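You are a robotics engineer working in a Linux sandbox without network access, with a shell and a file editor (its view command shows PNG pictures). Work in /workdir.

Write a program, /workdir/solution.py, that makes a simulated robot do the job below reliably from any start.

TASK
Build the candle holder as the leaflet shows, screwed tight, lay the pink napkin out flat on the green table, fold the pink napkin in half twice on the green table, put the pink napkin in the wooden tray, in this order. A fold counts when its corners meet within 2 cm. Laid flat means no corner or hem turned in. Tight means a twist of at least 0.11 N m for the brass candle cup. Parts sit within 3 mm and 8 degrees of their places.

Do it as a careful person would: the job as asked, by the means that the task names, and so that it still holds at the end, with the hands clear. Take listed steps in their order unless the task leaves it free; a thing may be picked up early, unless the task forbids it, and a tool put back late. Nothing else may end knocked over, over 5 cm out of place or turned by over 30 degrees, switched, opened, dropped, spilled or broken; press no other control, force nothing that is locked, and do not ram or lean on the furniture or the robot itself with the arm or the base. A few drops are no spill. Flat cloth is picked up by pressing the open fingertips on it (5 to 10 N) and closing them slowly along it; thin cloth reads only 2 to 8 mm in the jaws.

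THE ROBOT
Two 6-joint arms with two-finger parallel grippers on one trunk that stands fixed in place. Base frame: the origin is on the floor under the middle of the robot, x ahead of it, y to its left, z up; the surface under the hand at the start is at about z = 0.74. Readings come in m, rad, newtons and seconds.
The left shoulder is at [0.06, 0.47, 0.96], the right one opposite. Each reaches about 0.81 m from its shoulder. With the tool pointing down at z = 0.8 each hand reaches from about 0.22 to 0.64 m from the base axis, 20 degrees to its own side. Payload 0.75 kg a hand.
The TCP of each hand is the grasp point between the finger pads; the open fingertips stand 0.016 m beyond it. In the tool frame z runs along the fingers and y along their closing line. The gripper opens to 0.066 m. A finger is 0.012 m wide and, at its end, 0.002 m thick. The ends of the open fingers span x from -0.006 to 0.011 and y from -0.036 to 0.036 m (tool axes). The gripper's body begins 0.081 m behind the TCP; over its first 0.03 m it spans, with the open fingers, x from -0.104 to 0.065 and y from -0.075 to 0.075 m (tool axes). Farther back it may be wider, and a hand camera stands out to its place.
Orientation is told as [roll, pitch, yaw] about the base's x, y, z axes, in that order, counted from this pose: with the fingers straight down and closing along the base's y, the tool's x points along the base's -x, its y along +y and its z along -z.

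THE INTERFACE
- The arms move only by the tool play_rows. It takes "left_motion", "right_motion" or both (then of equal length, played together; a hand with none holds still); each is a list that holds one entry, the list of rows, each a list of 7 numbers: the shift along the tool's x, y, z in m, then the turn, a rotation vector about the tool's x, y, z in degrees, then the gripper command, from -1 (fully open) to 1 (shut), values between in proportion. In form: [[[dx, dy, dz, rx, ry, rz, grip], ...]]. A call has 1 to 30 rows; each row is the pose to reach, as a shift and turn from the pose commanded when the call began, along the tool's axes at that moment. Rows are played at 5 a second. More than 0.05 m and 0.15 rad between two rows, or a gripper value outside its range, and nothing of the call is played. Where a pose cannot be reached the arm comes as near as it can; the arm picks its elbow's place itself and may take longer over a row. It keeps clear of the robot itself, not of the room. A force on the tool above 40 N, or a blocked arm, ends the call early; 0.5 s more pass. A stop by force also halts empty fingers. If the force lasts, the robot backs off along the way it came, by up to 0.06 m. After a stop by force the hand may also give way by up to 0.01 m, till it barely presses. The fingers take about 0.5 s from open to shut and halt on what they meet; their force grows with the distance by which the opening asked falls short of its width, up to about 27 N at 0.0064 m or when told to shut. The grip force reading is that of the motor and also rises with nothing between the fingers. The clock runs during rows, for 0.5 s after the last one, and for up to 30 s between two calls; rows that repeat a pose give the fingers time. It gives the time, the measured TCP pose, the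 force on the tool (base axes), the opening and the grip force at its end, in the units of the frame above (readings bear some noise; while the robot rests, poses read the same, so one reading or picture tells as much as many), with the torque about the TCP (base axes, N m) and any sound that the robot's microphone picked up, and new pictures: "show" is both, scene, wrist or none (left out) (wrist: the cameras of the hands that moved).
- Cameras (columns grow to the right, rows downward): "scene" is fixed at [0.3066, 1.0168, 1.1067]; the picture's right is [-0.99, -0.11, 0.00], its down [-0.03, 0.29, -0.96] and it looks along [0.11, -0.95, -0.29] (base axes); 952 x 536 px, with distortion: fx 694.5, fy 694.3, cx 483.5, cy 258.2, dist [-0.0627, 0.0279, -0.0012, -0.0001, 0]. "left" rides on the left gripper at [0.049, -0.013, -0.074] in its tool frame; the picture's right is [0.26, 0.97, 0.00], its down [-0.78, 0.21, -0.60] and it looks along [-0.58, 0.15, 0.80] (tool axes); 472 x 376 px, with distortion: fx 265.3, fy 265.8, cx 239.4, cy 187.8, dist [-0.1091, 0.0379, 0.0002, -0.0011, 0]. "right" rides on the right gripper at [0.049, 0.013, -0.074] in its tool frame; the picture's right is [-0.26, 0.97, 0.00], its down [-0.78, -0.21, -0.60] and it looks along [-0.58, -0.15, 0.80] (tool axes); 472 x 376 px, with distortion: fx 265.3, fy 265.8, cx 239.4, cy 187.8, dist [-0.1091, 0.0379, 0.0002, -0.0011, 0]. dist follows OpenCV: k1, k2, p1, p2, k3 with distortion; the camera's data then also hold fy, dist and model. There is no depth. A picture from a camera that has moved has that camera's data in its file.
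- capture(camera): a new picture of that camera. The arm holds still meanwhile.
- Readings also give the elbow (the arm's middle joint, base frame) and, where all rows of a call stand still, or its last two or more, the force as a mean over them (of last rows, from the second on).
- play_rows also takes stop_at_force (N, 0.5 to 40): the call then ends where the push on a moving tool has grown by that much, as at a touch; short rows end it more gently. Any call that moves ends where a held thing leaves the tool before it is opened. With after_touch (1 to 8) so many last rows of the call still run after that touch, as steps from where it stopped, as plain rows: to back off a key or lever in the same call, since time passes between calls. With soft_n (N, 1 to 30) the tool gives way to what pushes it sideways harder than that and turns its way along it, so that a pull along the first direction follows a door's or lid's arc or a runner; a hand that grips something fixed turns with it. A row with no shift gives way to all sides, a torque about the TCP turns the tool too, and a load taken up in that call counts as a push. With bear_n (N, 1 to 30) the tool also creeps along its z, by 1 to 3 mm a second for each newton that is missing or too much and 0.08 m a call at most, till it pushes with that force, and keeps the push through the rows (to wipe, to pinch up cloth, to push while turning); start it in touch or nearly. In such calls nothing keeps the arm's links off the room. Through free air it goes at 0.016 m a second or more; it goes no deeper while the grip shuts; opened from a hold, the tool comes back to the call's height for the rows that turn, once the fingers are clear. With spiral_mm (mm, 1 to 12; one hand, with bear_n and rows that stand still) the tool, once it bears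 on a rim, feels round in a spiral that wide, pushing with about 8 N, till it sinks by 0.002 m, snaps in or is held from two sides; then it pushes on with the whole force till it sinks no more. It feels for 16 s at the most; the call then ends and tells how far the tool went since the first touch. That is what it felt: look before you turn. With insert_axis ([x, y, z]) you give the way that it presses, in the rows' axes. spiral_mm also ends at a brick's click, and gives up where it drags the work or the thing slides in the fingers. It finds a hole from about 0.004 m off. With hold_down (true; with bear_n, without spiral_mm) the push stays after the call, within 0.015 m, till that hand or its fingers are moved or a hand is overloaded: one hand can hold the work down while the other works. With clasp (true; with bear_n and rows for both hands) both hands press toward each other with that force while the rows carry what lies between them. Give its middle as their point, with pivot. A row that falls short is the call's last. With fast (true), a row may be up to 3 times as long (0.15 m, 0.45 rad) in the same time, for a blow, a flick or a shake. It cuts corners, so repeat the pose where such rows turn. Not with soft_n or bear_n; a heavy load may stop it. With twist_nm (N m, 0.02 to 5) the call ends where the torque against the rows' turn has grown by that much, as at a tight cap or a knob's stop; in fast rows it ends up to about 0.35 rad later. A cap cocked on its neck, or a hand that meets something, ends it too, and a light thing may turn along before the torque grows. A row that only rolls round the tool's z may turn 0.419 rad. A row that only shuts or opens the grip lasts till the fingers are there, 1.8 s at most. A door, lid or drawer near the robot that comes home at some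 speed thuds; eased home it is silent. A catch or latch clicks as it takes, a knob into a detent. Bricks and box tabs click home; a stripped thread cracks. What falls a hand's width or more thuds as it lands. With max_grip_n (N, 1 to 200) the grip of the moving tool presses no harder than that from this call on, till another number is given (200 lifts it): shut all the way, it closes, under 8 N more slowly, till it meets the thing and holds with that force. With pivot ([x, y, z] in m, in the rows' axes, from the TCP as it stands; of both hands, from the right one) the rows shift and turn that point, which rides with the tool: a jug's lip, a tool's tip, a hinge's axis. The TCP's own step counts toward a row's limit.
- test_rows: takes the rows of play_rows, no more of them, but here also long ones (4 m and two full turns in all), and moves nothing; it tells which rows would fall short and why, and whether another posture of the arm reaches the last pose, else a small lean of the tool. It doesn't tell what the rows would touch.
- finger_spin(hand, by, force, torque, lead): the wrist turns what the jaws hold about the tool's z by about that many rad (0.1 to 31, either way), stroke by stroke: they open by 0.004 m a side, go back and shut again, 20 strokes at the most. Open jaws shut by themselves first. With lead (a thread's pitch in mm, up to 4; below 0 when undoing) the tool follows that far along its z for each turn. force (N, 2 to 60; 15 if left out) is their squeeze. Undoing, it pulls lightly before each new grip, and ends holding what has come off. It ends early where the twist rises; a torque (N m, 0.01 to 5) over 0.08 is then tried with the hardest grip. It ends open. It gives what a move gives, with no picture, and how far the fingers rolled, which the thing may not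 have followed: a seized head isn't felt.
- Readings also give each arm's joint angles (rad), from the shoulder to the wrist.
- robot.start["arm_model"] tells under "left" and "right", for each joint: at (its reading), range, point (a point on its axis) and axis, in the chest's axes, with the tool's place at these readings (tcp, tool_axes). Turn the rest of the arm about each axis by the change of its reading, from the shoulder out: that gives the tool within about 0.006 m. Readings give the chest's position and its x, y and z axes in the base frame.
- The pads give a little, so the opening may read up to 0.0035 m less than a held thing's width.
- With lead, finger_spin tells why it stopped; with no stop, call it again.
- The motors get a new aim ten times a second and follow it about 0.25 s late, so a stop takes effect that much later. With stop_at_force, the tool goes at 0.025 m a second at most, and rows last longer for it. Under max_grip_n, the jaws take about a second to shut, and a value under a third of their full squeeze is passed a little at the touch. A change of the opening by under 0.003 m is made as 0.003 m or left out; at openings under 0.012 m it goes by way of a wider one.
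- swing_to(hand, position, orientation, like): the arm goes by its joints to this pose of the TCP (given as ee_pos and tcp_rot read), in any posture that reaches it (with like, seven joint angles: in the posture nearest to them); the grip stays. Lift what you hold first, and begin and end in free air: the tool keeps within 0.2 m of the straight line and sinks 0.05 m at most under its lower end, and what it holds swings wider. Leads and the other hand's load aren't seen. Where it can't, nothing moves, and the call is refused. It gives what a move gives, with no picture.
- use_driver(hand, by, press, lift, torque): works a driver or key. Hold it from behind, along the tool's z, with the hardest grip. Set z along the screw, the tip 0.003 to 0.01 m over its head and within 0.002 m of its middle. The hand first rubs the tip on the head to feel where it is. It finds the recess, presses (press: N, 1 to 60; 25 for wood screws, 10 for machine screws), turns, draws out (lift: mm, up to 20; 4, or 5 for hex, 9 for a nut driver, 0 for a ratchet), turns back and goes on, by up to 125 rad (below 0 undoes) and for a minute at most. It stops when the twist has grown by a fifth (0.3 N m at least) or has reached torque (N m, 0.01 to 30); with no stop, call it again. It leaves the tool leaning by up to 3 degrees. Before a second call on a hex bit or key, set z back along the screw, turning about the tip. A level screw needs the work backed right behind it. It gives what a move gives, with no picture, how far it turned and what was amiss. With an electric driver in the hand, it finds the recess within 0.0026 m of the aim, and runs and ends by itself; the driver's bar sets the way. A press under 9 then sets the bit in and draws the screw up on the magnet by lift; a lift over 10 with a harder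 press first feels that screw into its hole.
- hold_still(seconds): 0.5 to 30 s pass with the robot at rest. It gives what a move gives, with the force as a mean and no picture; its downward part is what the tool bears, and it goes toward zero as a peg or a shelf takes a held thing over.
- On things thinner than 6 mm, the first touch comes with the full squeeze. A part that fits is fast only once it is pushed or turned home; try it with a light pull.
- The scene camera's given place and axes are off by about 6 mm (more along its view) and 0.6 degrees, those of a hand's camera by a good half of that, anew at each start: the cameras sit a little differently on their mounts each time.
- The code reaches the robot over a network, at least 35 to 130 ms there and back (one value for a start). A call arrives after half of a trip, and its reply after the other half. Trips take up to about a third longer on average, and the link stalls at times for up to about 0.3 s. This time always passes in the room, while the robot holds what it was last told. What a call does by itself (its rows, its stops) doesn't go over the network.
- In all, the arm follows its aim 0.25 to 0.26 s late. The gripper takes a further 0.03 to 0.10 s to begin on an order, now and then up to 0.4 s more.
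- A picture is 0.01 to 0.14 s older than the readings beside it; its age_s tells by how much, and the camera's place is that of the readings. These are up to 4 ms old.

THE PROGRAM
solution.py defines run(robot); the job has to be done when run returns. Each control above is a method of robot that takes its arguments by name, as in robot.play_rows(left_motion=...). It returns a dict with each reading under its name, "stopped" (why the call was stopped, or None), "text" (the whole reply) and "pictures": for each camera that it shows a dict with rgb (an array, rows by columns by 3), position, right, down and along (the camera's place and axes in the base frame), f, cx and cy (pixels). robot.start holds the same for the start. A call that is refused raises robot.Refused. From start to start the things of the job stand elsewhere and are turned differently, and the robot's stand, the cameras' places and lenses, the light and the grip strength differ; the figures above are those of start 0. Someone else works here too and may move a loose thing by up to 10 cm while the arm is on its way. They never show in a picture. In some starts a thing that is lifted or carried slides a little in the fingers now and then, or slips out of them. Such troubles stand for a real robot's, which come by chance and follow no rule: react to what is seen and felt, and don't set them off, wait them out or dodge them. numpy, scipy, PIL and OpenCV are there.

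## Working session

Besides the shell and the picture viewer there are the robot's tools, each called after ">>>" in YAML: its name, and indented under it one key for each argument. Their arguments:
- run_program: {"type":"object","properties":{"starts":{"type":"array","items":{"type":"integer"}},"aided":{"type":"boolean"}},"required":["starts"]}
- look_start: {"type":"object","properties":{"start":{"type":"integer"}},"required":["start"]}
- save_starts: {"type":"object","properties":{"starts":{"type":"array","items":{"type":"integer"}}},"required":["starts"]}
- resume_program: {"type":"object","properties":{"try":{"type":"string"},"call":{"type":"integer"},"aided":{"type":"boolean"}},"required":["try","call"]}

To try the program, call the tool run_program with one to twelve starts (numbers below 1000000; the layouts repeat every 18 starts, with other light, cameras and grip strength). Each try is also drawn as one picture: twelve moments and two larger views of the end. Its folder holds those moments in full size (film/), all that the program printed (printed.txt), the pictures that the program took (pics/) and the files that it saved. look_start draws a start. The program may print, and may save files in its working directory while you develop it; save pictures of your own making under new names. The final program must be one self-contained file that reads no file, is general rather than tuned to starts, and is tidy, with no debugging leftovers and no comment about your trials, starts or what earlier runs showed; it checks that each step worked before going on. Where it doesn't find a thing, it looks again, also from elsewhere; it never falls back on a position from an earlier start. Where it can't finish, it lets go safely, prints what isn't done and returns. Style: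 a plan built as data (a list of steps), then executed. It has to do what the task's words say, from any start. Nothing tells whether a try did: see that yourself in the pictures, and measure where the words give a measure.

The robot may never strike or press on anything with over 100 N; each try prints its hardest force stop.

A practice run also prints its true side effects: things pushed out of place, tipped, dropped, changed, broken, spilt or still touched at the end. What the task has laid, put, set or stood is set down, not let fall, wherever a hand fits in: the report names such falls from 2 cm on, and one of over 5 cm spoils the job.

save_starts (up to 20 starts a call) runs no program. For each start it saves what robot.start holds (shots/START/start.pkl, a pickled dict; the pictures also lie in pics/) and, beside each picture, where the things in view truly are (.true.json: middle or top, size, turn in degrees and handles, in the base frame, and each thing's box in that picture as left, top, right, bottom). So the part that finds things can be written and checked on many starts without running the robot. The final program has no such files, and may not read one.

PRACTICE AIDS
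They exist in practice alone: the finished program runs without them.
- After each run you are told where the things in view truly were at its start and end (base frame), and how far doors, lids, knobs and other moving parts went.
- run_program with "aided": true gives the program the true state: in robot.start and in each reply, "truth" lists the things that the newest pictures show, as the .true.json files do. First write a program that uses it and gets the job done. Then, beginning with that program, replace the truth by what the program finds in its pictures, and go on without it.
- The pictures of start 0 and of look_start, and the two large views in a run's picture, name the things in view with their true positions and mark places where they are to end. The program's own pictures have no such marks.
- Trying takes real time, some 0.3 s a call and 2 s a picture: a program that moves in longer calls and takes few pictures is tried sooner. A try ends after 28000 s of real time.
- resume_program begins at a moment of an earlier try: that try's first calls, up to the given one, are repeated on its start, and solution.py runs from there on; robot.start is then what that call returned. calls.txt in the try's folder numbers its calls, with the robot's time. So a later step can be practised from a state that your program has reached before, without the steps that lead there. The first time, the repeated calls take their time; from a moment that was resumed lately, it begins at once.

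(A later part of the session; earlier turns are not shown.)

```bash
cd /workdir; cat src/55_holder.py
```

```text
# --------------------------------------------------------------------------------------------
# Building the candle holder
# --------------------------------------------------------------------------------------------

class Builder:
    """The left hand's work on the candle holder."""

    def __init__(self, body, room):
        self.body, self.room, self.arm = body, room, body.left
        self.held = None        # the part in the fingers
        self.middle = None      # the middle of its underside, in tool axes
        self.axis = None        # and its axis
        self.level = 0.0        # how much higher than it is the holder's place feels to the hand

    def go(self, *path, **options):
        return self.body.go(self.arm, *path, **options)

    def over(self, xy, height, rot):
        """The pose near this orientation that has the fingertips at this height over a place."""
        return self.arm.reaching(at(xy, height), rot) or (at(xy, height) - TIP * rot[:, 2], rot)

    def fly(self, pose, **options):
        """Take the empty hand over everything on the table to a pose."""
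        height = max(height for _, _, height in self.room.things()) + 0.035
        here = self.arm.pose
        if norm(pose[0][:2] - here[0][:2]) > 0.02 or norm(turn_of(pose[1] @ here[1].T)) > 0.3:
            if self.arm.tip[2] < TABLE_Z + height - 0.01:
                self.go(self.over(self.arm.tip, height, here[1]))
            self.body.travel({self.arm: raised(pose, max(0, TABLE_Z + height + TIP - pose[0][2]))}, **options)
        self.go(pose, **options)

    def crowding(self, part, pos, rot):
        """For poses with the fingers round a part: how hemmed in the hand is; infinite where it cannot go."""
        arm = self.arm
        outward = 0.015 * unit((pos - arm.shoulder) * [1, 1, 0])
        hand = [hand_box((pos, rot)), Box(pos + rot @ [0.003, 0, 0], rot, (0.012, part.gap / 2 + 0.008, TIP)),
                Box(pos + rot @ [0, 0, -0.05], rot, (0.03, part.gap / 2 + 0.022, 0.034))]
        open_to_it = arm.reaches(pos, rot) & arm.reaches(pos + outward + 0.04 * UP, rot) & (hand[0].gap(TABLE) > 0)
        cost = np.where(open_to_it, 0.1 * arm.wrist(pos, rot)[:, 5] ** 2, np.inf)
        for box in self.room.boxes(part):
            cost += 400 * np.maximum(0.012 - np.min([own.gap(box) for own in hand], 0), 0)
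        return cost

    def grasp_pose(self, part, xy, view=None):
        """The most upright pose that has the fingertips down round a standing part, clear of its neighbours."""
        yaws, leans = np.meshgrid(np.radians(np.arange(-90, 91, 10)), np.arange(-10, 17) * 0.05)
        rot = np.array([attitude(self.arm.bearing(xy) + yaw, lean) for yaw, lean in zip(yaws.flat, leans.flat)])
        pos = at(xy, part.ledge + 0.005) - rot @ [0.001, 0, TIP - 0.005]
        cost = self.crowding(part, pos, rot) + 6 * np.abs(leans).ravel()
        if view and part.ledge == 0:
            tips = [at(xy) + rot @ [x, y * part.gap / 2, 0] for x in (-0.008, 0, 0.012) for y in (-1.1, -0.9, 0.9, 1.1)]
            cost += 3 * view.sample(is_cloth(view.tint).astype(np.float32), np.array(tips)).mean(0)
        return cheapest(cost, pos, rot, "the " + part.name + " is out of reach")

    def search(self, part):
        """Look for a part over the whole left half of the table."""
        views = []
        for x, y, yaw in ((0.28, 0.40, -0.3), (0.42, 0.42, -1.0), (0.42, 0.25, -0.2), (0.30, 0.18, -0.6), (0.36, 0.05, 0.2)):
            self.fly(self.over((x, y), 0.22, attitude(yaw)), grip=-1)
            views.append(self.body.view(self.arm))
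        xy, fit = find_part(views, part.patch, (0.48, 0.22), 0.38, 0.003, others=self.room.others(part))
        say("W search", part.name, xy, fit)
        if fit < 0.3:
            raise Again("the " + part.name + " is not to be seen")
        self.room.places[part] = xy

    def sight(self, part):
        """Hover over a part until it is seen standing right under the hand. Returns the pose to take it in."""
        first, others = None, self.room.others(part)
        for _ in range(8):
            xy = self.room.places[part]
            rot = self.grasp_pose(part, xy, first)[1]
            self.fly(self.over(xy, 0.11, rot), grip=-1)
            view = self.body.view(self.arm)
            found, fit = find_part([view], part.patch, xy, 0.015, others=others)
            if fit < 0.5:
                found, fit = find_part([view], part.patch, xy, 0.12, 0.002, others=others)
            axis = UP
            if fit > 0.35 and part.profile:
                found, axis, fit = find_stance(view, part, found, others)
            say("W sight", part.name, found, axis[2], round(fit, 2), true_of(self.body, part) - np.r_[found, 0])
            if fit < 0.35:
                self.search(part)
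                continue
            self.room.places[part] = found
            first = first if first and norm(found - xy) < 0.012 else view
            pose = self.grasp_pose(part, found, first)
            if norm(found - xy) < 0.012 and axis[2] == 0:
                self.stand_up(part, found, axis)
            elif norm(found - xy) < 0.012 and norm(turn_of(pose[1] @ rot.T)) < 0.4:
                return pose
        raise Again("the " + part.name + " is not where it was seen")

    def sink(self, pose, heights):
        """Come down to a pose by these heights over it, mending the hand's drift at each."""
        for height in heights:
            self.body.follow({self.arm: [between(self.arm.pose, raised(pose, height), 0.6), raised(pose, height)]})
        for _ in range(3):
            if norm((pose[0] - self.arm.pos)[:2]) > 0.0009:
                self.body.follow({self.arm: [raised(pose, heights[-1])]})

    def shut(self, part):
        """Shut the fingers on a part. Tells whether it is in them; if not, they open again."""
        arm = self.arm
        self.body.still([arm], [grip_for(width) for width in np.linspace(arm.width, part.width - 0.003, 4)[1:]] + [1])
        say("W grip", part.name, arm.width, arm.force)
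        if not -0.005 < arm.width - part.width < 0.003:
            self.body.still([arm], [grip_for(part.gap)])
            return False
        self.held = part
        return True

    def close_on(self, part, pose, above, hold, foot, axis):
        """From above a pose, feel for its ledge with the fingertips, rise by hold and grip the part."""
        arm, body = self.arm, self.body
        body.still([arm], [grip_for(part.gap)])
        self.sink(pose, [above - 0.005])
        self.go(raised(pose, 0.003), speed=0.05)
        body.follow({arm: [raised(pose, -0.001)] * 2}, press=2.0)
        level = arm.pos[2] - pose[0][2]
        say("W touch", part.name, arm.pos - pose[0], arm.force)
        if level > 0.007:
            self.go(raised(pose, above))
            raise Again("a finger came down on something beside the " + part.name)
        body.follow({arm: [raised(pose, level + hold * share) for share in (0, 0.4, 0.8, 1, 1, 1)]})
        if hold > 0.005:
            body.settle({arm: raised(pose, level + hold)}, within=0.0015, tries=2)
        self.note_hold(foot + level * UP, axis)
        if not self.shut(part):
            raise Again("the " + part.name + " is not in the fingers")

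    def note_hold(self, foot, axis):
        """Note how a part with this underside and axis sits between the fingers."""
        self.axis = unit(self.arm.rot.T @ axis * [1, 0, 1])
        self.middle = self.arm.rot.T @ (foot - self.arm.pos) * [1, 0, 1]

    def take(self, part):
        """Find a part and grip it where it stands."""
        pose, seen = self.sight(part), self.room.places[part]
        above = part.height - part.ledge + 0.012
        self.go(raised(pose, above), grip=-1)
        view = self.body.view(self.arm)
        xy, fit = find_stance(view, part, seen, self.room.others(part))[::2] if part.profile else find_part([view], part, seen, 0.012)
        say("W near", part.name, xy, round(fit, 2), xy - seen, true_of(self.body, part) - np.r_[xy, 0])
        if fit < 0.3 or norm(xy - seen) > 0.008:
            raise Again("the " + part.name + " has moved")
        self.close_on(part, (pose[0] + np.r_[xy - seen, 0], pose[1]), above, part.hold - part.ledge, at(xy), UP)
        if part is CUP:
            self.centre_grip()

    def centre_grip(self):
        """Grip the part anew where it stands, if it sits so near an edge of the pads that it could spring out."""
        arm, part, seen = self.arm, self.held, self.see_held()
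        off, foot = (seen - self.middle)[0], arm.pos + arm.rot @ seen
        if abs(off) > 0.003:
            self.held = None
            self.body.still([arm], [grip_for(part.gap)])
            self.body.settle({arm: (arm.pos + off * arm.rot[:, 0] * [1, 1, 0], arm.rot)}, tries=2)
            self.note_hold(foot, UP)
            if not self.shut(part):
                raise Again("the " + part.name + " is not in the fingers")

    def grips_lying(self, part, xy, axis):
        """The cost, position and orientation of grips on a lying part: aslant from its top end, or from above."""
        ways = [(1, 0.82), (1, 0.86), (1, 0.9), (1, 0.95), (-1, 0.6), (-1, 0.65), (-1, 0.7), (1, 0), (-1, 0)]
        rot = np.array([attitude(heading(-way * axis), way * lean) for way, lean in ways])
        grasp = at(xy, part.radius) + axis * (part.hold + 0.005 - part.height / 2)
        lowest = np.minimum(0.008 * rot[:, 2, :1], -0.002 * rot[:, 2, :1])
        pos = grasp - rot[:, :, 2] * (TIP + (part.radius + lowest) / rot[:, 2, 2:])
        return self.crowding(part, pos, rot) + [4 * abs(lean - 0.8 - 0.1 * way) for way, lean in ways], pos, rot

    def lay_handy(self, part):
        """Lay the held part down at the spot, and pointing the way, that best suit a grip aslant."""
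        arm = self.arm
        poses = [(np.r_[xy, arm.pos[2]], attitude(arm.bearing(xy) + swing))
                 for xy in self.spots_near(part)[::6] for swing in np.arange(-2.45, 2.5, 0.35)]
        cost = [max(self.grips_lying(part, pos[:2], turn(UP * stray) @ rot @ self.axis)[0].min() for stray in (-0.15, 0.15))
                for pos, rot in poses]
        pos, rot = map(np.array, zip(*poses))
        pose = cheapest(cost + self.crowding(part, pos, rot), pos, rot, "no free spot is in reach")
        height = max(height for _, _, height in self.room.things(part)) + 0.015
        self.carry(raised(arm.pose, height), speed=0.1)
        self.body.travel({arm: raised(pose, height)}, speed=0.15)
        self.check_held()
        self.carry(raised(pose, height), pose, speed=0.1)
        self.room.places[part] = pose[0][:2]
        self.let_go()

    def stand_up(self, part, xy, axis):
        """Grip a part that has fallen over and set it down upright; where the wrist cannot lean enough, only lay it anew."""
        arm = self.arm
        pose = cheapest(*self.grips_lying(part, xy, axis), "the " + part.name + " lies out of reach")
        self.fly(raised(pose, 0.045), grip=-1)
        seen, pointing, fit = find_stance(self.body.view(arm), part, xy, self.room.others(part))
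        say("W lying", part.name, seen, pointing, fit, seen - xy, pose[1][:, 2])
        if norm(seen - xy) > 0.01 or pointing @ axis < 0.9:
            raise Again("the " + part.name + " does not lie as it seemed to")
        self.close_on(part, (pose[0] + np.r_[seen - xy, 0], pose[1]), 0.045, 0.0005, at(seen, part.radius) - axis * part.height / 2, axis)
        if pose[1][2, 2] < -0.99:
            self.lay_handy(part)
        else:
            self.put_aside()

    def held_at(self):
        return self.arm.pos + self.arm.rot @ self.middle

    def see_held(self):
        """Where the held part seems to sit in the fingers, in tool axes."""
        thought = self.held_at()
        xy, fit = find_part([self.body.view(self.arm)], self.held, thought, 0.012, 0.0004, thought[2] - TABLE_Z)
        say("W hand", self.held.name, self.arm.rot.T @ np.r_[xy - thought[:2], 0], round(fit, 2))
        if fit < 0.3:
            raise Again("the " + self.held.name + " sits askew in the fingers")
        return self.middle + self.arm.rot.T @ np.r_[xy - thought[:2], 0] * [1, 0, 1]

    def holding(self, xy, base, yaw):
        """The pose that has the held part upright, with its underside at this height over a place."""
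        rot = attitude(yaw)
        swing = np.cross(rot @ self.axis, UP)
        rot = turn(unit(swing) * math.asin(norm(swing))) @ rot
        return at(xy, base) - rot @ self.middle, rot

    def check_held(self):
        if self.arm.width < self.held.width - 0.005:
            part, self.held = self.held, None
            self.room.places[FOOT if part in self.room.built else part] = self.held_at()[:2]
            raise Again("the " + part.name + " has slipped out")

    def carry(self, *path, **options):
        """Move with the held part, and make sure that it is still there."""
        for _ in range(3):
            stopped = self.go(*path, **options)
            self.check_held()
            if not stopped:
                return
            path = path[-1:]
        raise Again("the arm is held up")

    def bring(self, xy, base, yaw):
        """Carry the held part over whatever is in the way, to a height over a place."""
        arm, part, start = self.arm, self.held, self.held_at()
        radius = COLLAR.radius if part in self.room.built else max(part.radius, 0.045)
        line = np.linspace(start[:2], xy, 30)
        height = max([0.012] + [height + 0.012 for place, own, height in self.room.things(part)
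                                if np.linalg.norm(line - place, axis=1).min() < own + radius])
        path = [self.holding(start, height, yaw_of(arm.rot)), self.holding(xy, height, yaw)]
        if (arm.rot @ self.axis)[2] > 0.9 and arm.follows(*path):
            self.carry(path[0], speed=0.08)
            self.carry(path[1], self.holding(xy, base, yaw), speed=0.15)
            return
        height = max(height for _, _, height in self.room.things()) + 0.04
        self.carry(raised(arm.pose, height), speed=0.1)
        self.body.travel({arm: self.holding(xy, height, yaw)}, speed=0.15)
        self.check_held()
        self.carry(self.holding(xy, height, yaw), self.holding(xy, base, yaw), speed=0.1)

    def let_go(self):
        """Open the fingers a little and lift them off the part."""
        arm, part = self.arm, self.held
        self.body.follow({arm: [arm.pose] * 2})
        self.body.still([arm], [grip_for(width) for width in np.linspace(part.width, part.gap, 3)])
        self.held = None
        self.go(raised(arm.pose, part.height - part.hold + 0.015), speed=0.08)

    def put(self, spots):
        """Set the held part down at one of these spots, the earlier the better. Returns the table's felt height."""
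        arm, part = self.arm, self.held
        yaws = np.radians(np.arange(-180, 180, 20))
        poses = [self.holding(xy, 0, arm.bearing(xy) + yaw) for xy in spots for yaw in yaws]
        pos, rot = map(np.array, zip(*poses))
        cost = self.crowding(part, pos, rot) + 0.03 * np.repeat(np.arange(len(spots)), len(yaws))
        pos, rot = cheapest(cost + 0.1 * np.abs(arm.wrist(pos, rot)[:, 5] - arm.q[5]), pos, rot, "no free spot is in reach")
        xy, yaw = (pos + rot @ self.middle)[:2], yaw_of(rot)
        self.bring(xy, 0.012, yaw)
        self.carry(self.holding(xy, 0.002, yaw), speed=0.03)
        self.body.follow({arm: [self.holding(xy, -0.002, yaw)] * 2}, press=2.0)
        place = self.held_at()
        say("W put", part.name, place, arm.force, rot[:, 2])
        self.room.places[FOOT if part in self.room.built else part] = place[:2]
        self.let_go()
        return place[2] - TABLE_Z

    def spots_near(self, part):
        here, radius = self.held_at()[:2], COLLAR.radius if part in self.room.built else max(part.radius, 0.045)
        return self.room.free_spots(self.arm, part, radius, lambda xy: -np.linalg.norm(xy - here, axis=1))

    def put_aside(self):
        if self.held:
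            self.put(self.spots_near(self.held))

    def put_down(self):
        """Lower a part that is still held till it rests, wherever that is, and let go of it."""
        if self.held:
            self.go(raised(self.arm.pose, TABLE_Z + 0.001 - self.arm.tip[2]), speed=0.025, stop_at_force=8)
            self.let_go()

    def sites(self, part):
        """Spots for the holder: as far from the napkin's side of the table as there is room."""
        here = self.room.places[FOOT]
        return self.room.free_spots(self.arm, part, COLLAR.radius, lambda xy: xy[:, 1] - 0.25 * np.linalg.norm(xy - here, axis=1))

    def set_foot(self):
        self.take(FOOT)
        self.level = self.put(self.sites(FOOT))
        self.room.built.append(FOOT)

    def find_stud(self, part):
        """Find the stud by a part on it, from opposite sides so that the errors of the views cancel."""
        arm, base = self.arm, part.seat + self.level
        for _ in range(3):
            xy, views = self.room.places[FOOT], []
            self.fly(self.over(xy, max(0.105, base + part.height + 0.02), attitude(arm.bearing(xy) + math.pi / 2)), grip=-1)
            for swing in (0, math.pi):
                if swing:
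                    self.body.roll(arm, swing)
                views.append(self.body.view(arm))
            (a, fit_a), (b, fit_b) = (find_part([view], part, xy, 0.02, 0.0005, base) for view in views)
            say("W stack", part.name, (a + b) / 2, a - b, round(min(fit_a, fit_b), 2), true_of(self.body, part) - np.r_[(a + b) / 2, 0])
            if min(fit_a, fit_b) > 0.5 and norm(a - b) < 0.008 and norm(a + b - 2 * xy) < 0.025:
                self.room.places[FOOT] = (a + b) / 2
                return True
            xy, fit = find_part(views, part, xy, 0.13, 0.002, base)
            if fit < 0.4 or part not in self.room.built:
                return False
            self.room.places[FOOT] = xy
        return False

    def look_at_holder(self):
        """Find the holder anew, by the uppermost of its broad parts."""
        if not self.find_stud([part for part in self.room.built if not part.profile][-1]):
            raise Again("the holder is not to be seen")

    def holder_is_below(self):
        """Whether the holder shows past the held part."""
        part, covers = (COLLAR, (is_red, is_brass)) if COLLAR in self.room.built else (FOOT, (is_teal,))
        xy, fit = find_part([self.body.view(self.arm)], part, self.room.places[FOOT], 0.01, 0.002, part.seat + self.level, covers)
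        say("W check", xy - self.room.places[FOOT], round(fit, 2))
        return fit > 0.25

    def over_stud(self, part):
        return norm(self.room.places[part] - self.room.places[FOOT]) < 0.01

    def enter(self, part, rim):
        """Take a part to the holder and start it over the stud's top or into the cup's mouth, at the height rim."""
        arm, body = self.arm, self.body
        self.take(part)
        if self.axis[2] > -0.999:
            self.put_aside()
            self.take(part)
        seen = self.see_held()
        if part is not CANDLE:      # too little of it shows between the fingers
            self.middle = seen
        xy, start, rim = self.room.places[FOOT], self.held_at()[:2], rim + self.level
        yaw = arm.bearing(xy)
        self.bring(xy + min(0.11, norm(start - xy)) * unit(start - xy), rim + 0.02, yaw)
        if norm(self.see_held() - seen) > (0.009 if part is CANDLE else 0.003):
            raise Again("the " + part.name + " has shifted in the fingers")
        self.carry(self.holding(xy, rim + 0.02, yaw), speed=0.12)
        if not self.holder_is_below():
            raise Again("the holder has moved")
        pose = self.holding(xy, rim, yaw)
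        self.sink(pose, [0.012, 0.007, 0.004])
        self.check_held()
        body.view(arm)
        say("W above", "true off", true_of(body, part) - true_of(body, FOOT) - np.r_[self.held_at()[:2] - xy, self.held_at()[2] - TABLE_Z - self.level], "believed", self.held_at() - at(xy, rim))
        self.carry(raised(pose, -0.006), speed=0.02, rest=1)
        say("W tried", self.held_at() - at(xy, rim), arm.force)
        if self.held_at()[2] > TABLE_Z + rim - 0.003:
            body.still([arm], [1] * 5, bear_n=5, spiral_mm=4)
            say("W spiral", self.held_at() - at(xy, rim), arm.force)
        off = self.held_at() - at(xy, rim)
        if off[2] > -0.003 or norm(off[:2]) > 0.009 or (part is CUP and off[2] < -0.011):
            self.carry(raised(pose, 0.025), speed=0.05)
            raise Again("the " + part.name + " does not go on")

    def seat(self, part, rim):
        """Put a part on the holder, lower it until it rests, and see that it sits there."""
        if not self.over_stud(part):
            self.enter(part, rim)
            xy, yaw = self.held_at()[:2], yaw_of(self.arm.rot)
            self.carry(self.holding(xy, part.seat + self.level + 0.002, yaw), speed=0.04)
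            self.body.follow({self.arm: [self.holding(xy, part.seat + self.level - 0.001, yaw)] * 2}, press=2.0)
            level = self.held_at()[2] - TABLE_Z - part.seat
            say("W seat", part.name, round(level - self.level, 4), round(level, 4), self.arm.force)
            if level - self.level > 0.006:
                self.carry(self.holding(xy, rim + self.level + 0.025, yaw), speed=0.04)
                raise Again("the " + part.name + " does not come to rest in its place")
            self.room.places[FOOT] = self.room.places[part] = self.held_at()[:2]
            self.level = level
            self.let_go()
        if not self.find_stud(part):
            self.search(part)
            raise Again("the " + part.name + " is not in its place")
        self.room.built.append(part)

    def thread(self, part):
        self.seat(part, FOOT.height)

    def stand_candle(self):
        self.seat(CANDLE, CUP.seat + CUP.height)

    def bear_down(self, force):
        self.body.follow({self.arm: [self.arm.pose] * 2}, press=force)

    def grip_cup(self, xy):
        """With open fingers round the cup on its stud, take hold of it well above the dish."""
        pose = at(xy, self.level + CUP.seat + 0.002 + CUP.hold + TIP), attitude(yaw_of(self.arm.rot))
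        self.body.settle({self.arm: pose}, tries=2)
        if self.shut(CUP):
            return
        self.look_at_holder()
        if norm(self.room.places[FOOT] - xy) > 0.008:
            self.room.places[CUP] = self.room.places[FOOT]
            raise Again("the holder has moved")
        self.search(CUP)
        raise Again("the candle cup has left the stud")

    def screw_cup(self):
        """Screw the cup down, bearing on it so that the foot does not turn along, until the twist is high."""
        arm, body, turned, slipped = self.arm, self.body, 0.0, 0
        if self.over_stud(CUP):
            xy = self.room.places[FOOT]
            self.fly(self.over(xy, 0.105, attitude(arm.bearing(xy))), grip=grip_for(CUP.gap))
            self.grip_cup(xy)
            turned = 8.0
        else:
            self.enter(CUP, FOOT.height)
        for _ in range(18):
            if arm.q[5] < -1.7:
                self.held, xy = None, arm.pos[:2]
                self.room.places[FOOT] = self.room.places[CUP] = xy
                self.bear_down(0)
                body.still([arm], [grip_for(CUP.width + 0.01)] * 2)
                body.roll(arm, arm.q[5] - 2.6)
                self.grip_cup(xy)
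            self.bear_down(6 if turned < 17 else 9)
            before = arm.q[5]
            stopped = body.roll(arm, min(2.2, arm.q[5] + 2.1), 0.12, twist_nm=0.08)
            turned += before - arm.q[5]
            body.view(arm)
            say("W turn", round(turned, 2), arm.torque[2], arm.force[2], round(arm.tip[2] - TABLE_Z, 4), true_of(body, CUP), [body.robot.truth.get(n, {}).get("yaw") for n in ("birch foot", "brass candle cup")])
            if stopped and turned > 8:
                self.bear_down(10)
                stopped = body.roll(arm, 0.45, 0.03, twist_nm=0.16)
                body.view(arm)
                say("W tight", bool(stopped), arm.torque[2], arm.force[2], [body.robot.truth.get(n, {}).get("yaw") for n in ("birch foot", "brass candle cup")])
                slipped += turned > 17
                if (stopped or slipped == 3) and abs(arm.width - CUP.width) < 0.005:
                    break
        else:
            self.let_go()
            raise Failed("the candle cup does not get tight")
        self.bear_down(0)
        self.room.places[FOOT] = arm.pos[:2]
        self.room.built.append(CUP)
        self.note_hold(at(arm.pos, self.level), UP)

    def clear_holder(self):
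        """Move the holder by its cup if that leaves more room for the napkin, and let go of it."""
        if self.held:
            sites = self.sites(CUP)
            if sites[0][1] > self.room.places[FOOT][1] + 0.03:
                self.level = self.put(sites)
            else:
                self.let_go()
        self.look_at_holder()

    def recover(self):
        """After a mishap, set down what is held and make sure where the holder stands."""
        self.put_aside()
        if self.room.built and not any(self.over_stud(part) for part in PARTS if part not in self.room.built):
            self.look_at_holder()
```

```bash
cd /workdir; grep -n -E '^W|slip|left the|thud' runs/056_start19/dev.txt | cut -c1-230 | head -120
```

```text
28:W STEP find the napkin
33:W STEP pull the napkin off the parts
35:W STEP set the foot where there is room
39:W sight birch foot [0.547 0.14 ] 1.0 0.95 [-0.005   0.004  -0.0005]
42:W near birch foot [0.546 0.141] 0.94 [-0.001  0.001] [-0.004   0.003  -0.0005]
49:W touch birch foot [0.0009 0.0015 0.0031] [-13.8   9.1  10.4]
52:W grip birch foot 0.0047 [ 8.54 -5.24 -0.41]
57:W put birch foot [0.5507 0.3631 0.743 ] [-0.2  1.2 16.5] [ 0.1007 -0.0223 -0.9947]
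61:W STEP find the stud
68:W stack birch foot [0.5522 0.3624] [ 0.     -0.0015] 0.94 [-0.0052  0.0036 -0.0005]
69:W STEP put the leaf collar on the stud
73:W sight leaf collar [0.358 0.386] 1.0 0.88 [-0.007  0.002  0.   ]
76:W near leaf collar [0.358 0.387] 0.87 [0.    0.001] [-0.007  0.001  0.   ]
82:W touch leaf collar [ 0.0001 -0.0005  0.0038] [-11.7   3.1  28.1]
85:W grip leaf collar 0.0162 [-3.07  0.91 -0.96]
87:W hand leaf collar [-0.0023  0.0006  0.    ] 0.83
91:W hand leaf collar [ 0.0006  0.0007 -0.    ] 0.82
94:W check [0.002 0.   ] 0.6
100:W above true off [ 0.0002 -0.0005 -0.0021] believed [-0.0002  0.0005  0.0026]
102:W tried [-0.0016 -0.0002 -0.0068] [-1.   0.2  2.5]
105:W seat leaf collar 0.0016 0.0046 [ 0.1 -1.1 12.2]
115:W stack leaf collar [0.5536 0.3601] [-0.002  0.   ] 0.83 [-0.0066  0.0029  0.024 ]
116:W STEP put the berry ring on the stud
120:W sight berry ring [0.496 0.276] 1.0 0.84 [-0.005  0.002  0.   ]
123:W near berry ring [0.497 0.275] 0.83 [ 0.001 -0.001] [-0.006  0.003  0.   ]
129:W touch berry ring [ 0.0006 -0.0004  0.0025] [ 1.7 -0.6 14.6]
132:W grip berry ring 0.0581 [ 4.96 -1.73  0.23]
137:W put berry ring [0.5031 0.2407 0.7427] [ 7.3 -3.2 10.9] [-0.1001  0.013  -0.9949]
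143:W sight berry ring [0.5071 0.2387] 1.0 0.86 [-0.0041  0.0023  0.    ]
147:W sight berry ring [0.5071 0.2387] 1.0 0.85 [-0.0041  0.0023  0.    ]
150:W near berry ring [0.5071 0.2387] 0.84 [0. 0.] [-0.0041  0.0023  0.    ]
156:W touch berry ring [ 0.0006 -0.0004  0.0022] [-3.3  1.9  9.8]
159:W grip berry ring 0.0563 [ 0.64 -0.05 -1.2 ]
161:W hand berry ring [ 0.0006 -0.     -0.    ] 0.83
165:W hand berry ring [ 0.0001  0.0004 -0.    ] 0.75
168:W check [-0.01  0.  ] 0.65
173:W above true off [ 0.0023 -0.0011  0.002 ] believed [-0.0003  0.0001  0.0025]
175:W tried [ 0.0003 -0.0002 -0.0024] [-1.7  2.1  7.4]
177:W spiral [ 0.0016 -0.0012 -0.0251] [-1.98  1.3   6.8 ]
180:W seat berry ring -0.001 0.0036 [-9.9  1.4  2.8]
190:W stack berry ring [0.5561 0.3594] [-0.0015 -0.0005] 0.8 [-0.0051  0.0026  0.036 ]
191:W STEP put the drip dish on the stud
195:W sight drip dish [0.64  0.393] 1.0 0.95 [-0.006   0.004  -0.0005]
198:W near drip dish [0.642 0.393] 0.95 [0.002 0.   ] [-0.008   0.004  -0.0005]
203:W touch drip dish [-0.0007 -0.0012  0.0031] [-8.9  0.7 22. ]
206:W grip drip dish 0.052 [-11.61   1.8    2.45]
211:W put drip dish [0.4285 0.3367 0.7412] [-11.6   3.3  17.8] [ 0.1153 -0.0414 -0.9925]
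217:W sight drip dish [0.4255 0.3377] 1.0 0.95 [-0.0065  0.0023 -0.0005]
220:W near drip dish [0.4255 0.3377] 0.94 [0. 0.] [-0.0065  0.0023 -0.0005]
226:W touch drip dish [0.0004 0.0022 0.0019] [-2.   3.  15.1]
229:W grip drip dish 0.0521 [ 5.13 -1.59 -1.62]
231:W hand drip dish [ 0.0018  0.0002 -0.    ] 0.93
235:W hand drip dish [-0.0002  0.0009  0.    ] 0.91
238:W check [ 0.    -0.002] 0.66
246:W above true off [0.0042 0.0026 0.0012] believed [-0.0002 -0.0006  0.0028]
248:W tried [ 0.0018  0.0001 -0.0009] [1.4 0.2 4.6]
250:W spiral [-0.0081 -0.0048 -0.0124] [1.87 0.12 7.47]
252:W AGAIN the drip dish does not go on
253:W STEP put the drip dish on the stud
258:W put drip dish [0.4286 0.3377 0.7415] [-7.3  2.  31.6] [-0.0044  0.0016 -1.    ]
268:W stack berry ring [0.5474 0.3557] [ 0.0005 -0.0015] 0.77 [-0.0054  0.0023  0.036 ]
272:W sight drip dish [0.4306 0.3387] 1.0 0.95 [-0.0066  0.0013 -0.0005]
275:W near drip dish [0.4306 0.3377] 0.94 [ 0.    -0.001] [-0.0066  0.0023 -0.0005]
282:W touch drip dish [ 0.0032 -0.0012  0.002 ] [-0.7 -0.2 14.8]
285:W grip drip dish 0.0517 [ 7.3  -2.36 -1.97]
287:W hand drip dish [ 0.0001  0.0004 -0.    ] 0.94
291:W hand drip dish [0. 0. 0.] 0.92
294:W check [0.004 0.   ] 0.63
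302:W above true off [0.0008 0.0001 0.0013] believed [-0.0008 -0.0001  0.0027]
304:W tried [ 0.0024 -0.0004 -0.001 ] [-3.   0.4  5.9]
306:W spiral [-0.0045 -0.0003 -0.0122] [ 0.3  -0.26  7.3 ]
309:W seat drip dish -0.0012 0.0024 [-5.6  0.7  5.4]
319:W stack drip dish [0.5433 0.3554] [-0.0005  0.0015] 0.91 [-0.0053  0.0026  0.0475]
320:W STEP screw the candle cup tight
324:W sight candle cup [0.4811 0.4152] 1.0 0.97 [-0.0071  0.0018  0.    ]
327:W near candle cup [0.48   0.4145] 0.94 [-0.0011 -0.0007] [-0.006   0.0025  0.    ]
335:W touch candle cup [0.0024 0.0018 0.0052] [-10.3   4.8  23.9]
339:W grip candle cup 0.0266 [ 5.09  0.99 -2.06]
341:W hand candle cup [ 0.0083 -0.0027 -0.0046] 0.65
346:W grip candle cup 0.0 [ 6.19 -0.36 -4.13]
348:W AGAIN the candle cup is not in the fingers
349:W STEP screw the candle cup tight
356:W stack drip dish [0.5433 0.3552] [-0.001   0.0005] 0.88 [-0.0053  0.0028  0.0475]
360:W sight candle cup [0.4994 0.4018] 1.0 0.96 [-0.0064  0.0032  0.    ]
364:W sight candle cup [0.5031 0.3897] 0.0 0.73 [-0.0101  0.0153  0.    ]
368:W sight candle cup [0.5006 0.4001] 1.0 0.93 [-0.0076  0.0049  0.    ]
371:W near candle cup [0.4988 0.4016] 0.94 [-0.0018  0.0015] [-0.0058  0.0034  0.    ]
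376:W touch candle cup [0.0022 0.0016 0.0058] [-9.  3. 21.]
380:W grip candle cup 0.0264 [-0.39  0.7  -3.2 ]
382:W hand candle cup [ 0.0099 -0.001  -0.0067] 0.65
387:W grip candle cup 0.0247 [-0.31 -0.47 -2.61]
393:  [301] t=376.4 rt=623 play_rows  l:2 [0.4433, 0.4488, 0.7614] F[0.9, 0.1, 0.0] Tz-0.13 w0.0 stopped in row 2 (left hand): the held thing left the tool; the commanded pose is now the measured one
394:W put candle cup [0.4484 0.4442 0.7315] [0.9 0.1 0. ] [ 0.3097  0.4675 -0.8279]
402:W sight candle cup [0.4404 0.5102] 0.0 0.0 [-0.0844  0.1508 -0.741 ]
418:W search candle cup [0.228 0.343] 0.658286452293396
422:W sight candle cup [0.244 0.293] 0.0 0.0 [ 0.112  0.368 -0.741]
438:W search candle cup [0.228 0.346] 0.7132300734519958
442:W sight candle cup [0.246 0.294] 0.0 0.0 [ 0.11   0.367 -0.741]
458:W search candle cup [0.228 0.346] 0.6995838284492493
462:W sight candle cup [0.226 0.34 ] 0.0 0.0 [ 0.13   0.321 -0.741]
478:W search candle cup [0.228 0.346] 0.7237479090690613
482:W sight candle cup [0.246 0.294] 0.0 0.0 [ 0.11   0.367 -0.741]
498:W search candle cup [0.228 0.346] 0.7021288275718689
502:W sight candle cup [0.244 0.292] 0.0 0.0 [ 0.112  0.369 -0.741]
518:W search candle cup [0.228 0.346] 0.7137991189956665
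522:W sight candle cup [0.224 0.34 ] 0.0 0.0 [ 0.132  0.321 -0.741]
538:W search candle cup [0.243 0.316] 0.6972391605377197
542:W sight candle cup [0.239 0.222] 0.0 0.0 [ 0.117  0.439 -0.741]
558:W search candle cup [0.228 0.346] 0.6774649024009705
559:W AGAIN the candle cup is not where it was seen
560:W STEP screw the candle cup tight
566:W stack drip dish [0.5435 0.3547] [-0.0005  0.    ] 0.91 [-0.0055  0.0033  0.0475]
570:W sight candle cup [0.24  0.294] 0.0 0.0 [ 0.116  0.367 -0.741]
586:W search candle cup [0.228 0.346] 0.6819307804107666
590:W sight candle cup [0.244 0.294] 0.0 0.0 [ 0.112  0.367 -0.741]
606:W search candle cup [0.243 0.316] 0.6961208581924438
610:W sight candle cup [0.241 0.22 ] 0.0 0.0 [ 0.115  0.441 -0.741]
626:W search candle cup [0.228 0.418] 0.7378607392311096
630:W sight candle cup [0.232 0.362] 0.0 0.0 [ 0.124  0.299 -0.741]
646:W search candle cup [0.243 0.316] 0.7636200189590454
```

```bash
cd /workdir; sed -n 320,396p runs/056_start19/dev.txt | cut -c1-250; cat src/50_parts_seeing.py | sed -n 1,120p
```

```text
W STEP screw the candle cup tight
  [246] t=310.7 rt=555 play_rows  l:11 [0.4696, 0.4192, 0.8579] F[8.9, 0.5, -3.3] Tz0.03 w0.0658 
  [247] t=311.5 rt=556 play_rows  l:1 [0.4649, 0.4247, 0.858] F[-0.1, -0.1, -4.9] Tz-0.1 w0.0658 
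  [248] capture left
W sight candle cup [0.4811 0.4152] 1.0 0.97 [-0.0071  0.0018  0.    ]
  [249] t=313.0 rt=559 play_rows  l:2 [0.4751, 0.4196, 0.7985] F[-6.1, 0.8, 3.7] Tz0.02 w0.0658 
  [250] capture left
W near candle cup [0.48   0.4145] 0.94 [-0.0011 -0.0007] [-0.006   0.0025  0.    ]
  [251] t=314.2 rt=561 play_rows  l:1 [0.4768, 0.4199, 0.7978] F[-3.6, 1.2, 3.8] Tz0.03 w0.0437 
  [252] t=315.2 rt=562 play_rows  l:2 [0.4724, 0.4166, 0.7903] F[-0.4, 1.1, 1.7] Tz-0.02 w0.0437 
  [253] t=316.0 rt=563 play_rows  l:1 [0.4714, 0.4157, 0.7895] F[2.8, -1.2, 2.3] Tz0.01 w0.0437 
  [254] t=316.7 rt=563 play_rows  l:1 [0.472, 0.4169, 0.7897] F[-4.9, -1.1, 1.9] Tz0.06 w0.0437 
  [255] t=317.5 rt=564 play_rows  l:1 [0.4725, 0.4184, 0.7901] F[-0.6, -1.0, -5.8] Tz0.04 w0.0437 
  [256] t=319.0 rt=565 play_rows  l:4 [0.4745, 0.4189, 0.7595] F[-5.9, 0.8, 4.5] Tz0.02 w0.0436 
  [257] t=319.9 rt=566 play_rows  l:2 [0.476, 0.419, 0.7592] F[-10.3, 4.8, 23.9] Tz-0.22 w0.0442 
W touch candle cup [0.0024 0.0018 0.0052] [-10.3   4.8  23.9]
  [258] t=321.7 rt=567 play_rows  l:6 [0.4728, 0.4173, 0.771] F[5.5, 1.3, -7.1] Tz-0.03 w0.0437 
  [259] t=322.4 rt=569 play_rows  l:1 [0.4719, 0.4179, 0.773] F[3.9, 1.4, -7.2] Tz-0.1 w0.0437 
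  [260] t=324.1 rt=570 play_rows  l:4 [0.4727, 0.4172, 0.775] F[7.5, 1.0, 0.2] Tz0.03 w0.0266 
W grip candle cup 0.0266 [ 5.09  0.99 -2.06]
  [261] capture left
W hand candle cup [ 0.0083 -0.0027 -0.0046] 0.65
  [262] t=326.2 rt=573 play_rows  l:1 [0.473, 0.4172, 0.7751] F[0.6, 1.3, -0.6] Tz-0.06 w0.0436 
  [263] t=327.0 rt=573 play_rows  l:1 [0.4661, 0.4201, 0.7725] F[8.7, -1.3, -5.2] Tz0.13 w0.0436 
  [264] t=328.0 rt=575 play_rows  l:1 [0.4664, 0.4213, 0.7759] F[7.9, -0.6, -4.0] Tz0.04 w0.0436 
  [265] t=329.9 rt=576 play_rows  l:4 [0.4664, 0.4219, 0.7763] F[6.2, 0.1, -3.6] Tz0.04 w0.0 
W grip candle cup 0.0 [ 6.19 -0.36 -4.13]
  [266] t=331.7 rt=577 play_rows  l:1 [0.4663, 0.4219, 0.7764] F[2.3, -0.5, -0.4] Tz-0.05 w0.0445 
W AGAIN the candle cup is not in the fingers
W STEP screw the candle cup tight
  [267] t=332.9 rt=578 play_rows  l:3 [0.4635, 0.4224, 0.8619] F[-1.0, -1.0, -5.5] Tz-0.09 w0.0445 
  [268] t=337.1 rt=581 play_rows  l:18 [0.5418, 0.3624, 0.8677] F[-10.3, 2.4, 0.0] Tz-0.08 w0.0655 
  [269] t=337.9 rt=582 play_rows  l:1 [0.5398, 0.3602, 0.8604] F[0.8, 0.8, 2.3] Tz-0.08 w0.0655 
  [270] capture left
  [271] t=340.1 rt=584 play_rows  l:8 [0.5383, 0.3604, 0.8578] F[-6.8, 1.0, 1.0] Tz0.09 w0.0655 
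  [272] capture left
W stack drip dish [0.5433 0.3552] [-0.001   0.0005] 0.88 [-0.0053  0.0028  0.0475]
  [273] t=343.2 rt=588 play_rows  l:11 [0.4726, 0.4184, 0.8639] F[8.6, 0.8, -3.8] Tz-0.19 w0.0655 
  [274] t=344.1 rt=589 play_rows  l:1 [0.4711, 0.4198, 0.8614] F[1.3, -0.8, 3.6] Tz0.12 w0.0655 
  [275] capture left
W sight candle cup [0.4994 0.4018] 1.0 0.96 [-0.0064  0.0032  0.    ]
  [276] t=346.4 rt=592 play_rows  l:6 [0.4907, 0.4127, 0.8652] F[-8.1, -1.2, 0.7] Tz0.11 w0.0655 
  [277] t=347.1 rt=592 play_rows  l:1 [0.4938, 0.4123, 0.8623] F[-8.4, -2.2, 1.6] Tz0.07 w0.0655 
  [278] capture left
W sight candle cup [0.5031 0.3897] 0.0 0.73 [-0.0101  0.0153  0.    ]
  [279] t=349.1 rt=595 play_rows  l:4 [0.4964, 0.3989, 0.8632] F[9.0, 0.6, -3.6] Tz-0.13 w0.0655 
  [280] t=349.8 rt=595 play_rows  l:1 [0.4937, 0.3978, 0.8608] F[9.2, 1.8, -4.1] Tz0.01 w0.0655 
  [281] capture left
W sight candle cup [0.5006 0.4001] 1.0 0.93 [-0.0076  0.0049  0.    ]
  [282] t=351.7 rt=598 play_rows  l:4 [0.4953, 0.4053, 0.7963] F[-6.8, -1.6, 3.9] Tz0.21 w0.0655 
  [283] capture left
W near candle cup [0.4988 0.4016] 0.94 [-0.0018  0.0015] [-0.0058  0.0034  0.    ]
  [284] t=353.1 rt=600 play_rows  l:1 [0.4954, 0.4053, 0.7961] F[-5.4, -1.6, 2.4] Tz0.0 w0.0445 
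  [285] t=354.0 rt=601 play_rows  l:2 [0.4927, 0.4069, 0.7901] F[2.1, -0.1, 3.8] Tz0.03 w0.0445 
  [286] t=355.4 rt=602 play_rows  l:4 [0.4942, 0.4078, 0.7602] F[-10.6, 0.2, 11.9] Tz0.17 w0.0436 
  [287] t=356.4 rt=602 play_rows  l:2 [0.4956, 0.4088, 0.76] F[-9.0, 3.0, 21.0] Tz0.07 w0.0455 
W touch candle cup [0.0022 0.0016 0.0058] [-9.  3. 21.]
  [288] t=358.1 rt=604 play_rows  l:6 [0.4923, 0.4082, 0.7698] F[6.4, 1.0, -6.8] Tz-0.03 w0.0445 
  [289] t=358.9 rt=605 play_rows  l:1 [0.4926, 0.4071, 0.7752] F[-0.9, 1.4, -5.7] Tz0.02 w0.0445 
  [290] t=360.4 rt=606 play_rows  l:4 [0.493, 0.4068, 0.7759] F[0.4, 1.7, 0.4] Tz-0.12 w0.0264 
W grip candle cup 0.0264 [-0.39  0.7  -3.2 ]
  [291] capture left
W hand candle cup [ 0.0099 -0.001  -0.0067] 0.65
  [292] t=361.9 rt=608 play_rows  l:1 [0.4933, 0.4066, 0.7762] F[0.5, 1.3, -4.9] Tz-0.11 w0.0444 
  [293] t=362.6 rt=609 play_rows  l:1 [0.4882, 0.4136, 0.7758] F[7.4, 1.4, -5.8] Tz0.11 w0.0444 
  [294] t=363.4 rt=610 play_rows  l:1 [0.4893, 0.4149, 0.7765] F[0.0, 0.7, -5.5] Tz0.01 w0.0444 
  [295] t=364.9 rt=611 play_rows  l:4 [0.4903, 0.4152, 0.7772] F[0.4, -0.3, 0.5] Tz0.16 w0.0247 
W grip candle cup 0.0247 [-0.31 -0.47 -2.61]
  [296] t=366.8 rt=613 play_rows  l:6 [0.4889, 0.4155, 0.8894] F[-0.5, -1.1, -6.6] Tz0.01 w0.0247 
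  [297] t=369.6 rt=615 play_rows  l:11 [0.4116, 0.443, 0.8529] F[7.7, 0.5, -4.5] Tz-0.11 w0.0247 
  [298] t=372.2 rt=618 play_rows  l:10 [0.4446, 0.45, 0.8836] F[8.5, -2.6, -2.7] Tz0.02 w0.0247 
  [299] t=374.1 rt=620 play_rows  l:7 [0.4468, 0.4493, 0.7826] F[1.9, -0.6, 3.6] Tz0.01 w0.0247 
  [300] t=375.1 rt=621 play_rows  l:2 [0.4478, 0.4507, 0.7764] F[-2.3, -1.2, 14.3] Tz-0.02 w0.0247 
  [301] t=376.4 rt=623 play_rows  l:2 [0.4433, 0.4488, 0.7614] F[0.9, 0.1, 0.0] Tz-0.13 w0.0 stopped in row 2 (left hand): the held thing left the tool; the commanded pose is now the measured one
W put candle cup [0.4484 0.4442 0.7315] [0.9 0.1 0. ] [ 0.3097  0.4675 -0.8279]
  [302] t=377.4 rt=624 play_rows  l:2 [0.4433, 0.4488, 0.7614] F[0.9, 0.4, -1.2] Tz-0.09 w0.0 
  [303] t=379.1 rt=626 play_rows  l:3 [0.4431, 0.4487, 0.7613] F[-1.7, 0.9, -0.4] Tz-0.03 w0.044 
# --------------------------------------------------------------------------------------------
# Seeing the parts of the candle holder
# --------------------------------------------------------------------------------------------

def is_red(tint):
    return (tint[..., 0] > 0.68) & (tint[..., 1] > -0.25)


def is_teal(tint):
    return (tint[..., 0] < -0.12) & (tint[..., 1] < 0.15)


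def is_brass(tint):
    return (tint[..., 1] < -0.3) & (tint[..., 0] + tint[..., 1] < -0.13)


def is_birch(tint):
    return near_colour(tint, (0.25, -0.2), (0.36, -0.33), 0.08)


@dataclasses.dataclass(eq=False)
class Part:
    """A round part of the holder."""

    name: str
    radius: float
    height: float
    seat: float         # the height of its underside in the finished holder
    width: float        # where it is held
    gap: float          # of the fingers as they go round it
    ledge: float        # the height of what the fingertips then come down on
    hold: float         # and their height as they hold it
    colour: object      # the test for its colour
    shown: list         # rings (height, inner radius, outer radius) that show this colour
    bare: list          # and rings that do not
    profile: list = ()  # heights and radii, if it can fall over

    @property
    def patch(self):
        """A looser shape that fits the part whether it stands or lies."""
        if not self.profile:
            return self
        return dataclasses.replace(self, shown=[(self.radius, 0.0, 0.7 * self.radius)],
                                   bare=[(self.radius, self.height / 2 + 0.009, self.height / 2 + 0.02)])


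FOOT = Part("birch foot", 0.047, 0.059, 0.0, 0.006, 0.03, 0.024, 0.024,
            is_birch, [(0.024, 0.008, 0.044)], [(0.024, 0.046, 0.058)])
COLLAR = Part("leaf collar", 0.056, 0.012, 0.024, 0.018, 0.028, 0.005, 0.005,
              is_teal, [(0.005, 0.0, 0.042)], [(0.005, 0.044, 0.066)])
RING = Part("berry ring", 0.03, 0.012, 0.036, 0.058, OPENING, 0.0, 0.0,
            is_red, [(0.007, 0.015, 0.029)], [(0.012, 0.0, 0.009), (0.006, 0.03, 0.04)])
DISH = Part("drip dish", 0.027, 0.011, 0.048, 0.054, OPENING, 0.0, 0.0,
            is_brass, [(0.001, 0.008, 0.027), (0.011, 0.012, 0.027)], [(0.006, 0.034, 0.044)])
CUP = Part("candle cup", 0.014, 0.03, 0.05, 0.028, 0.044, 0.0, 0.015,
           is_brass, [(0.001, 0.0, 0.0085), (0.011, 0.0, 0.014), (0.03, 0.008, 0.014)], [(0.016, 0.022, 0.034)],
           [(0.0, 0.008), (0.0099, 0.008), (0.01, 0.014), (0.03, 0.014)])
CANDLE = Part("candle", 0.0105, 0.075, 0.06, 0.021, 0.038, 0.0, 0.032,
              is_red, [(h, 0.0, 0.0105) for h in (0.022, 0.045, 0.067)], [(0.055, 0.014, 0.03)],
              [(0.0, 0.009), (0.0015, 0.0105), (0.067, 0.0105), (0.072, 0.007), (0.075, 0.002)])
PARTS = [FOOT, COLLAR, RING, DISH, CUP, CANDLE]


def silhouette(view, foot, axis, profile):
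    """The pixels that a round thing with this profile covers."""
    first = unit(np.cross(axis, [0.6, 0.48, 0.64]))
    angles = np.linspace(0, 2 * math.pi, 20, endpoint=False)[:, None]
    circle = np.cos(angles) * first + np.sin(angles) * np.cross(axis, first)
    pixels = view.project([foot + height * axis + radius * circle for height, radius in profile])
    mask = np.zeros(view.rgb.shape[:2], np.uint8)
    if pixels.min() > -2000:
        for pair in zip(pixels, pixels[1:]):
            cv2.fillConvexPoly(mask, cv2.convexHull(np.round(16 * np.concatenate(pair)).astype(np.int32)), 1, shift=4)
    return mask > 0


def open_to_view(view, covers, others):
    """The pixels that show no finger, nothing of the covers' colours and none of the other things."""
    hidden = grown(grown(np.any([cover(view.tint) for cover in covers], 0), -2), 4)
    for xy, radius, height in others:
        hidden |= silhouette(view, at(xy), UP, [(0, radius + 0.006), (height + 0.003, radius + 0.006)])
    return view.free & ~hidden


def over_table(view):
    """The pixels within the outline of the table top."""
    patches = cv2.findContours(grown(is_table(view.tint) & view.free, -3).astype(np.uint8), cv2.RETR_EXTERNAL, cv2.CHAIN_APPROX_SIMPLE)[0]
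    mask = np.zeros(view.free.shape, np.uint8)
    if patches:
        cv2.fillConvexPoly(mask, cv2.convexHull(max(patches, key=cv2.contourArea)), 1)
    return mask > 0


def find_part(views, part, centre, half, step=0.001, base=0.0, covers=(is_pink,), others=()):
    """The place within a square where the part most likely stands, and how well it fits there, up to 1.

    Its underside is taken to be at the height base. Things of the colours in covers may hide some of it.
    Others, each with its place, radius and height, are not to be mistaken for it.
    """
    border = round(0.07 / step)
    offsets = step * np.linalg.norm(np.mgrid[-border:border + 1, -border:border + 1], axis=0)
    count = 2 * (round(half / step) + border) + 1
    xy = np.asarray(centre)[:2] + step * (np.stack(np.mgrid[:count, :count], -1) - count // 2)
    clear = [open_to_view(view, covers, others) for view in views]
    masks = {colour: [np.dstack([colour(view.tint) & free, free]).astype(np.float32) for view, free in zip(views, clear)]
             for colour in (part.colour, is_table)}

    def share(colour, height, inner, outer, unseen):
        points = np.dstack([xy, np.full((count, count), TABLE_Z + base + height)])
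        both = sum(view.sample(mask, points) for view, mask in zip(views, masks[colour]))
        ring = np.clip(np.minimum(offsets - inner + (inner == 0), outer - offsets) / step + 0.5, 0, 1)
        coloured, seen = cv2.filter2D(both, -1, ring / ring.sum())[border:-border, border:-border].transpose(2, 0, 1)
        return np.clip(np.maximum(coloured + 0.03 * unseen, 0) / (seen + 0.03), 0, 1)

    fit = (np.prod([share(part.colour, *ring, 0) for ring in part.shown], 0) ** (1 / len(part.shown))
           * np.prod([1 - share(part.colour, *ring, 1) ** 1.5 for ring in part.bare], 0))
    if half > 0.05:
        fit *= np.minimum(4 * share(is_table, -base, 0.05, 0.07, 0), 1)
    best = np.unravel_index(cv2.GaussianBlur(fit, (0, 0), 1).argmax(), fit.shape)
    return xy[border:, border:][best], float(fit[best])
```

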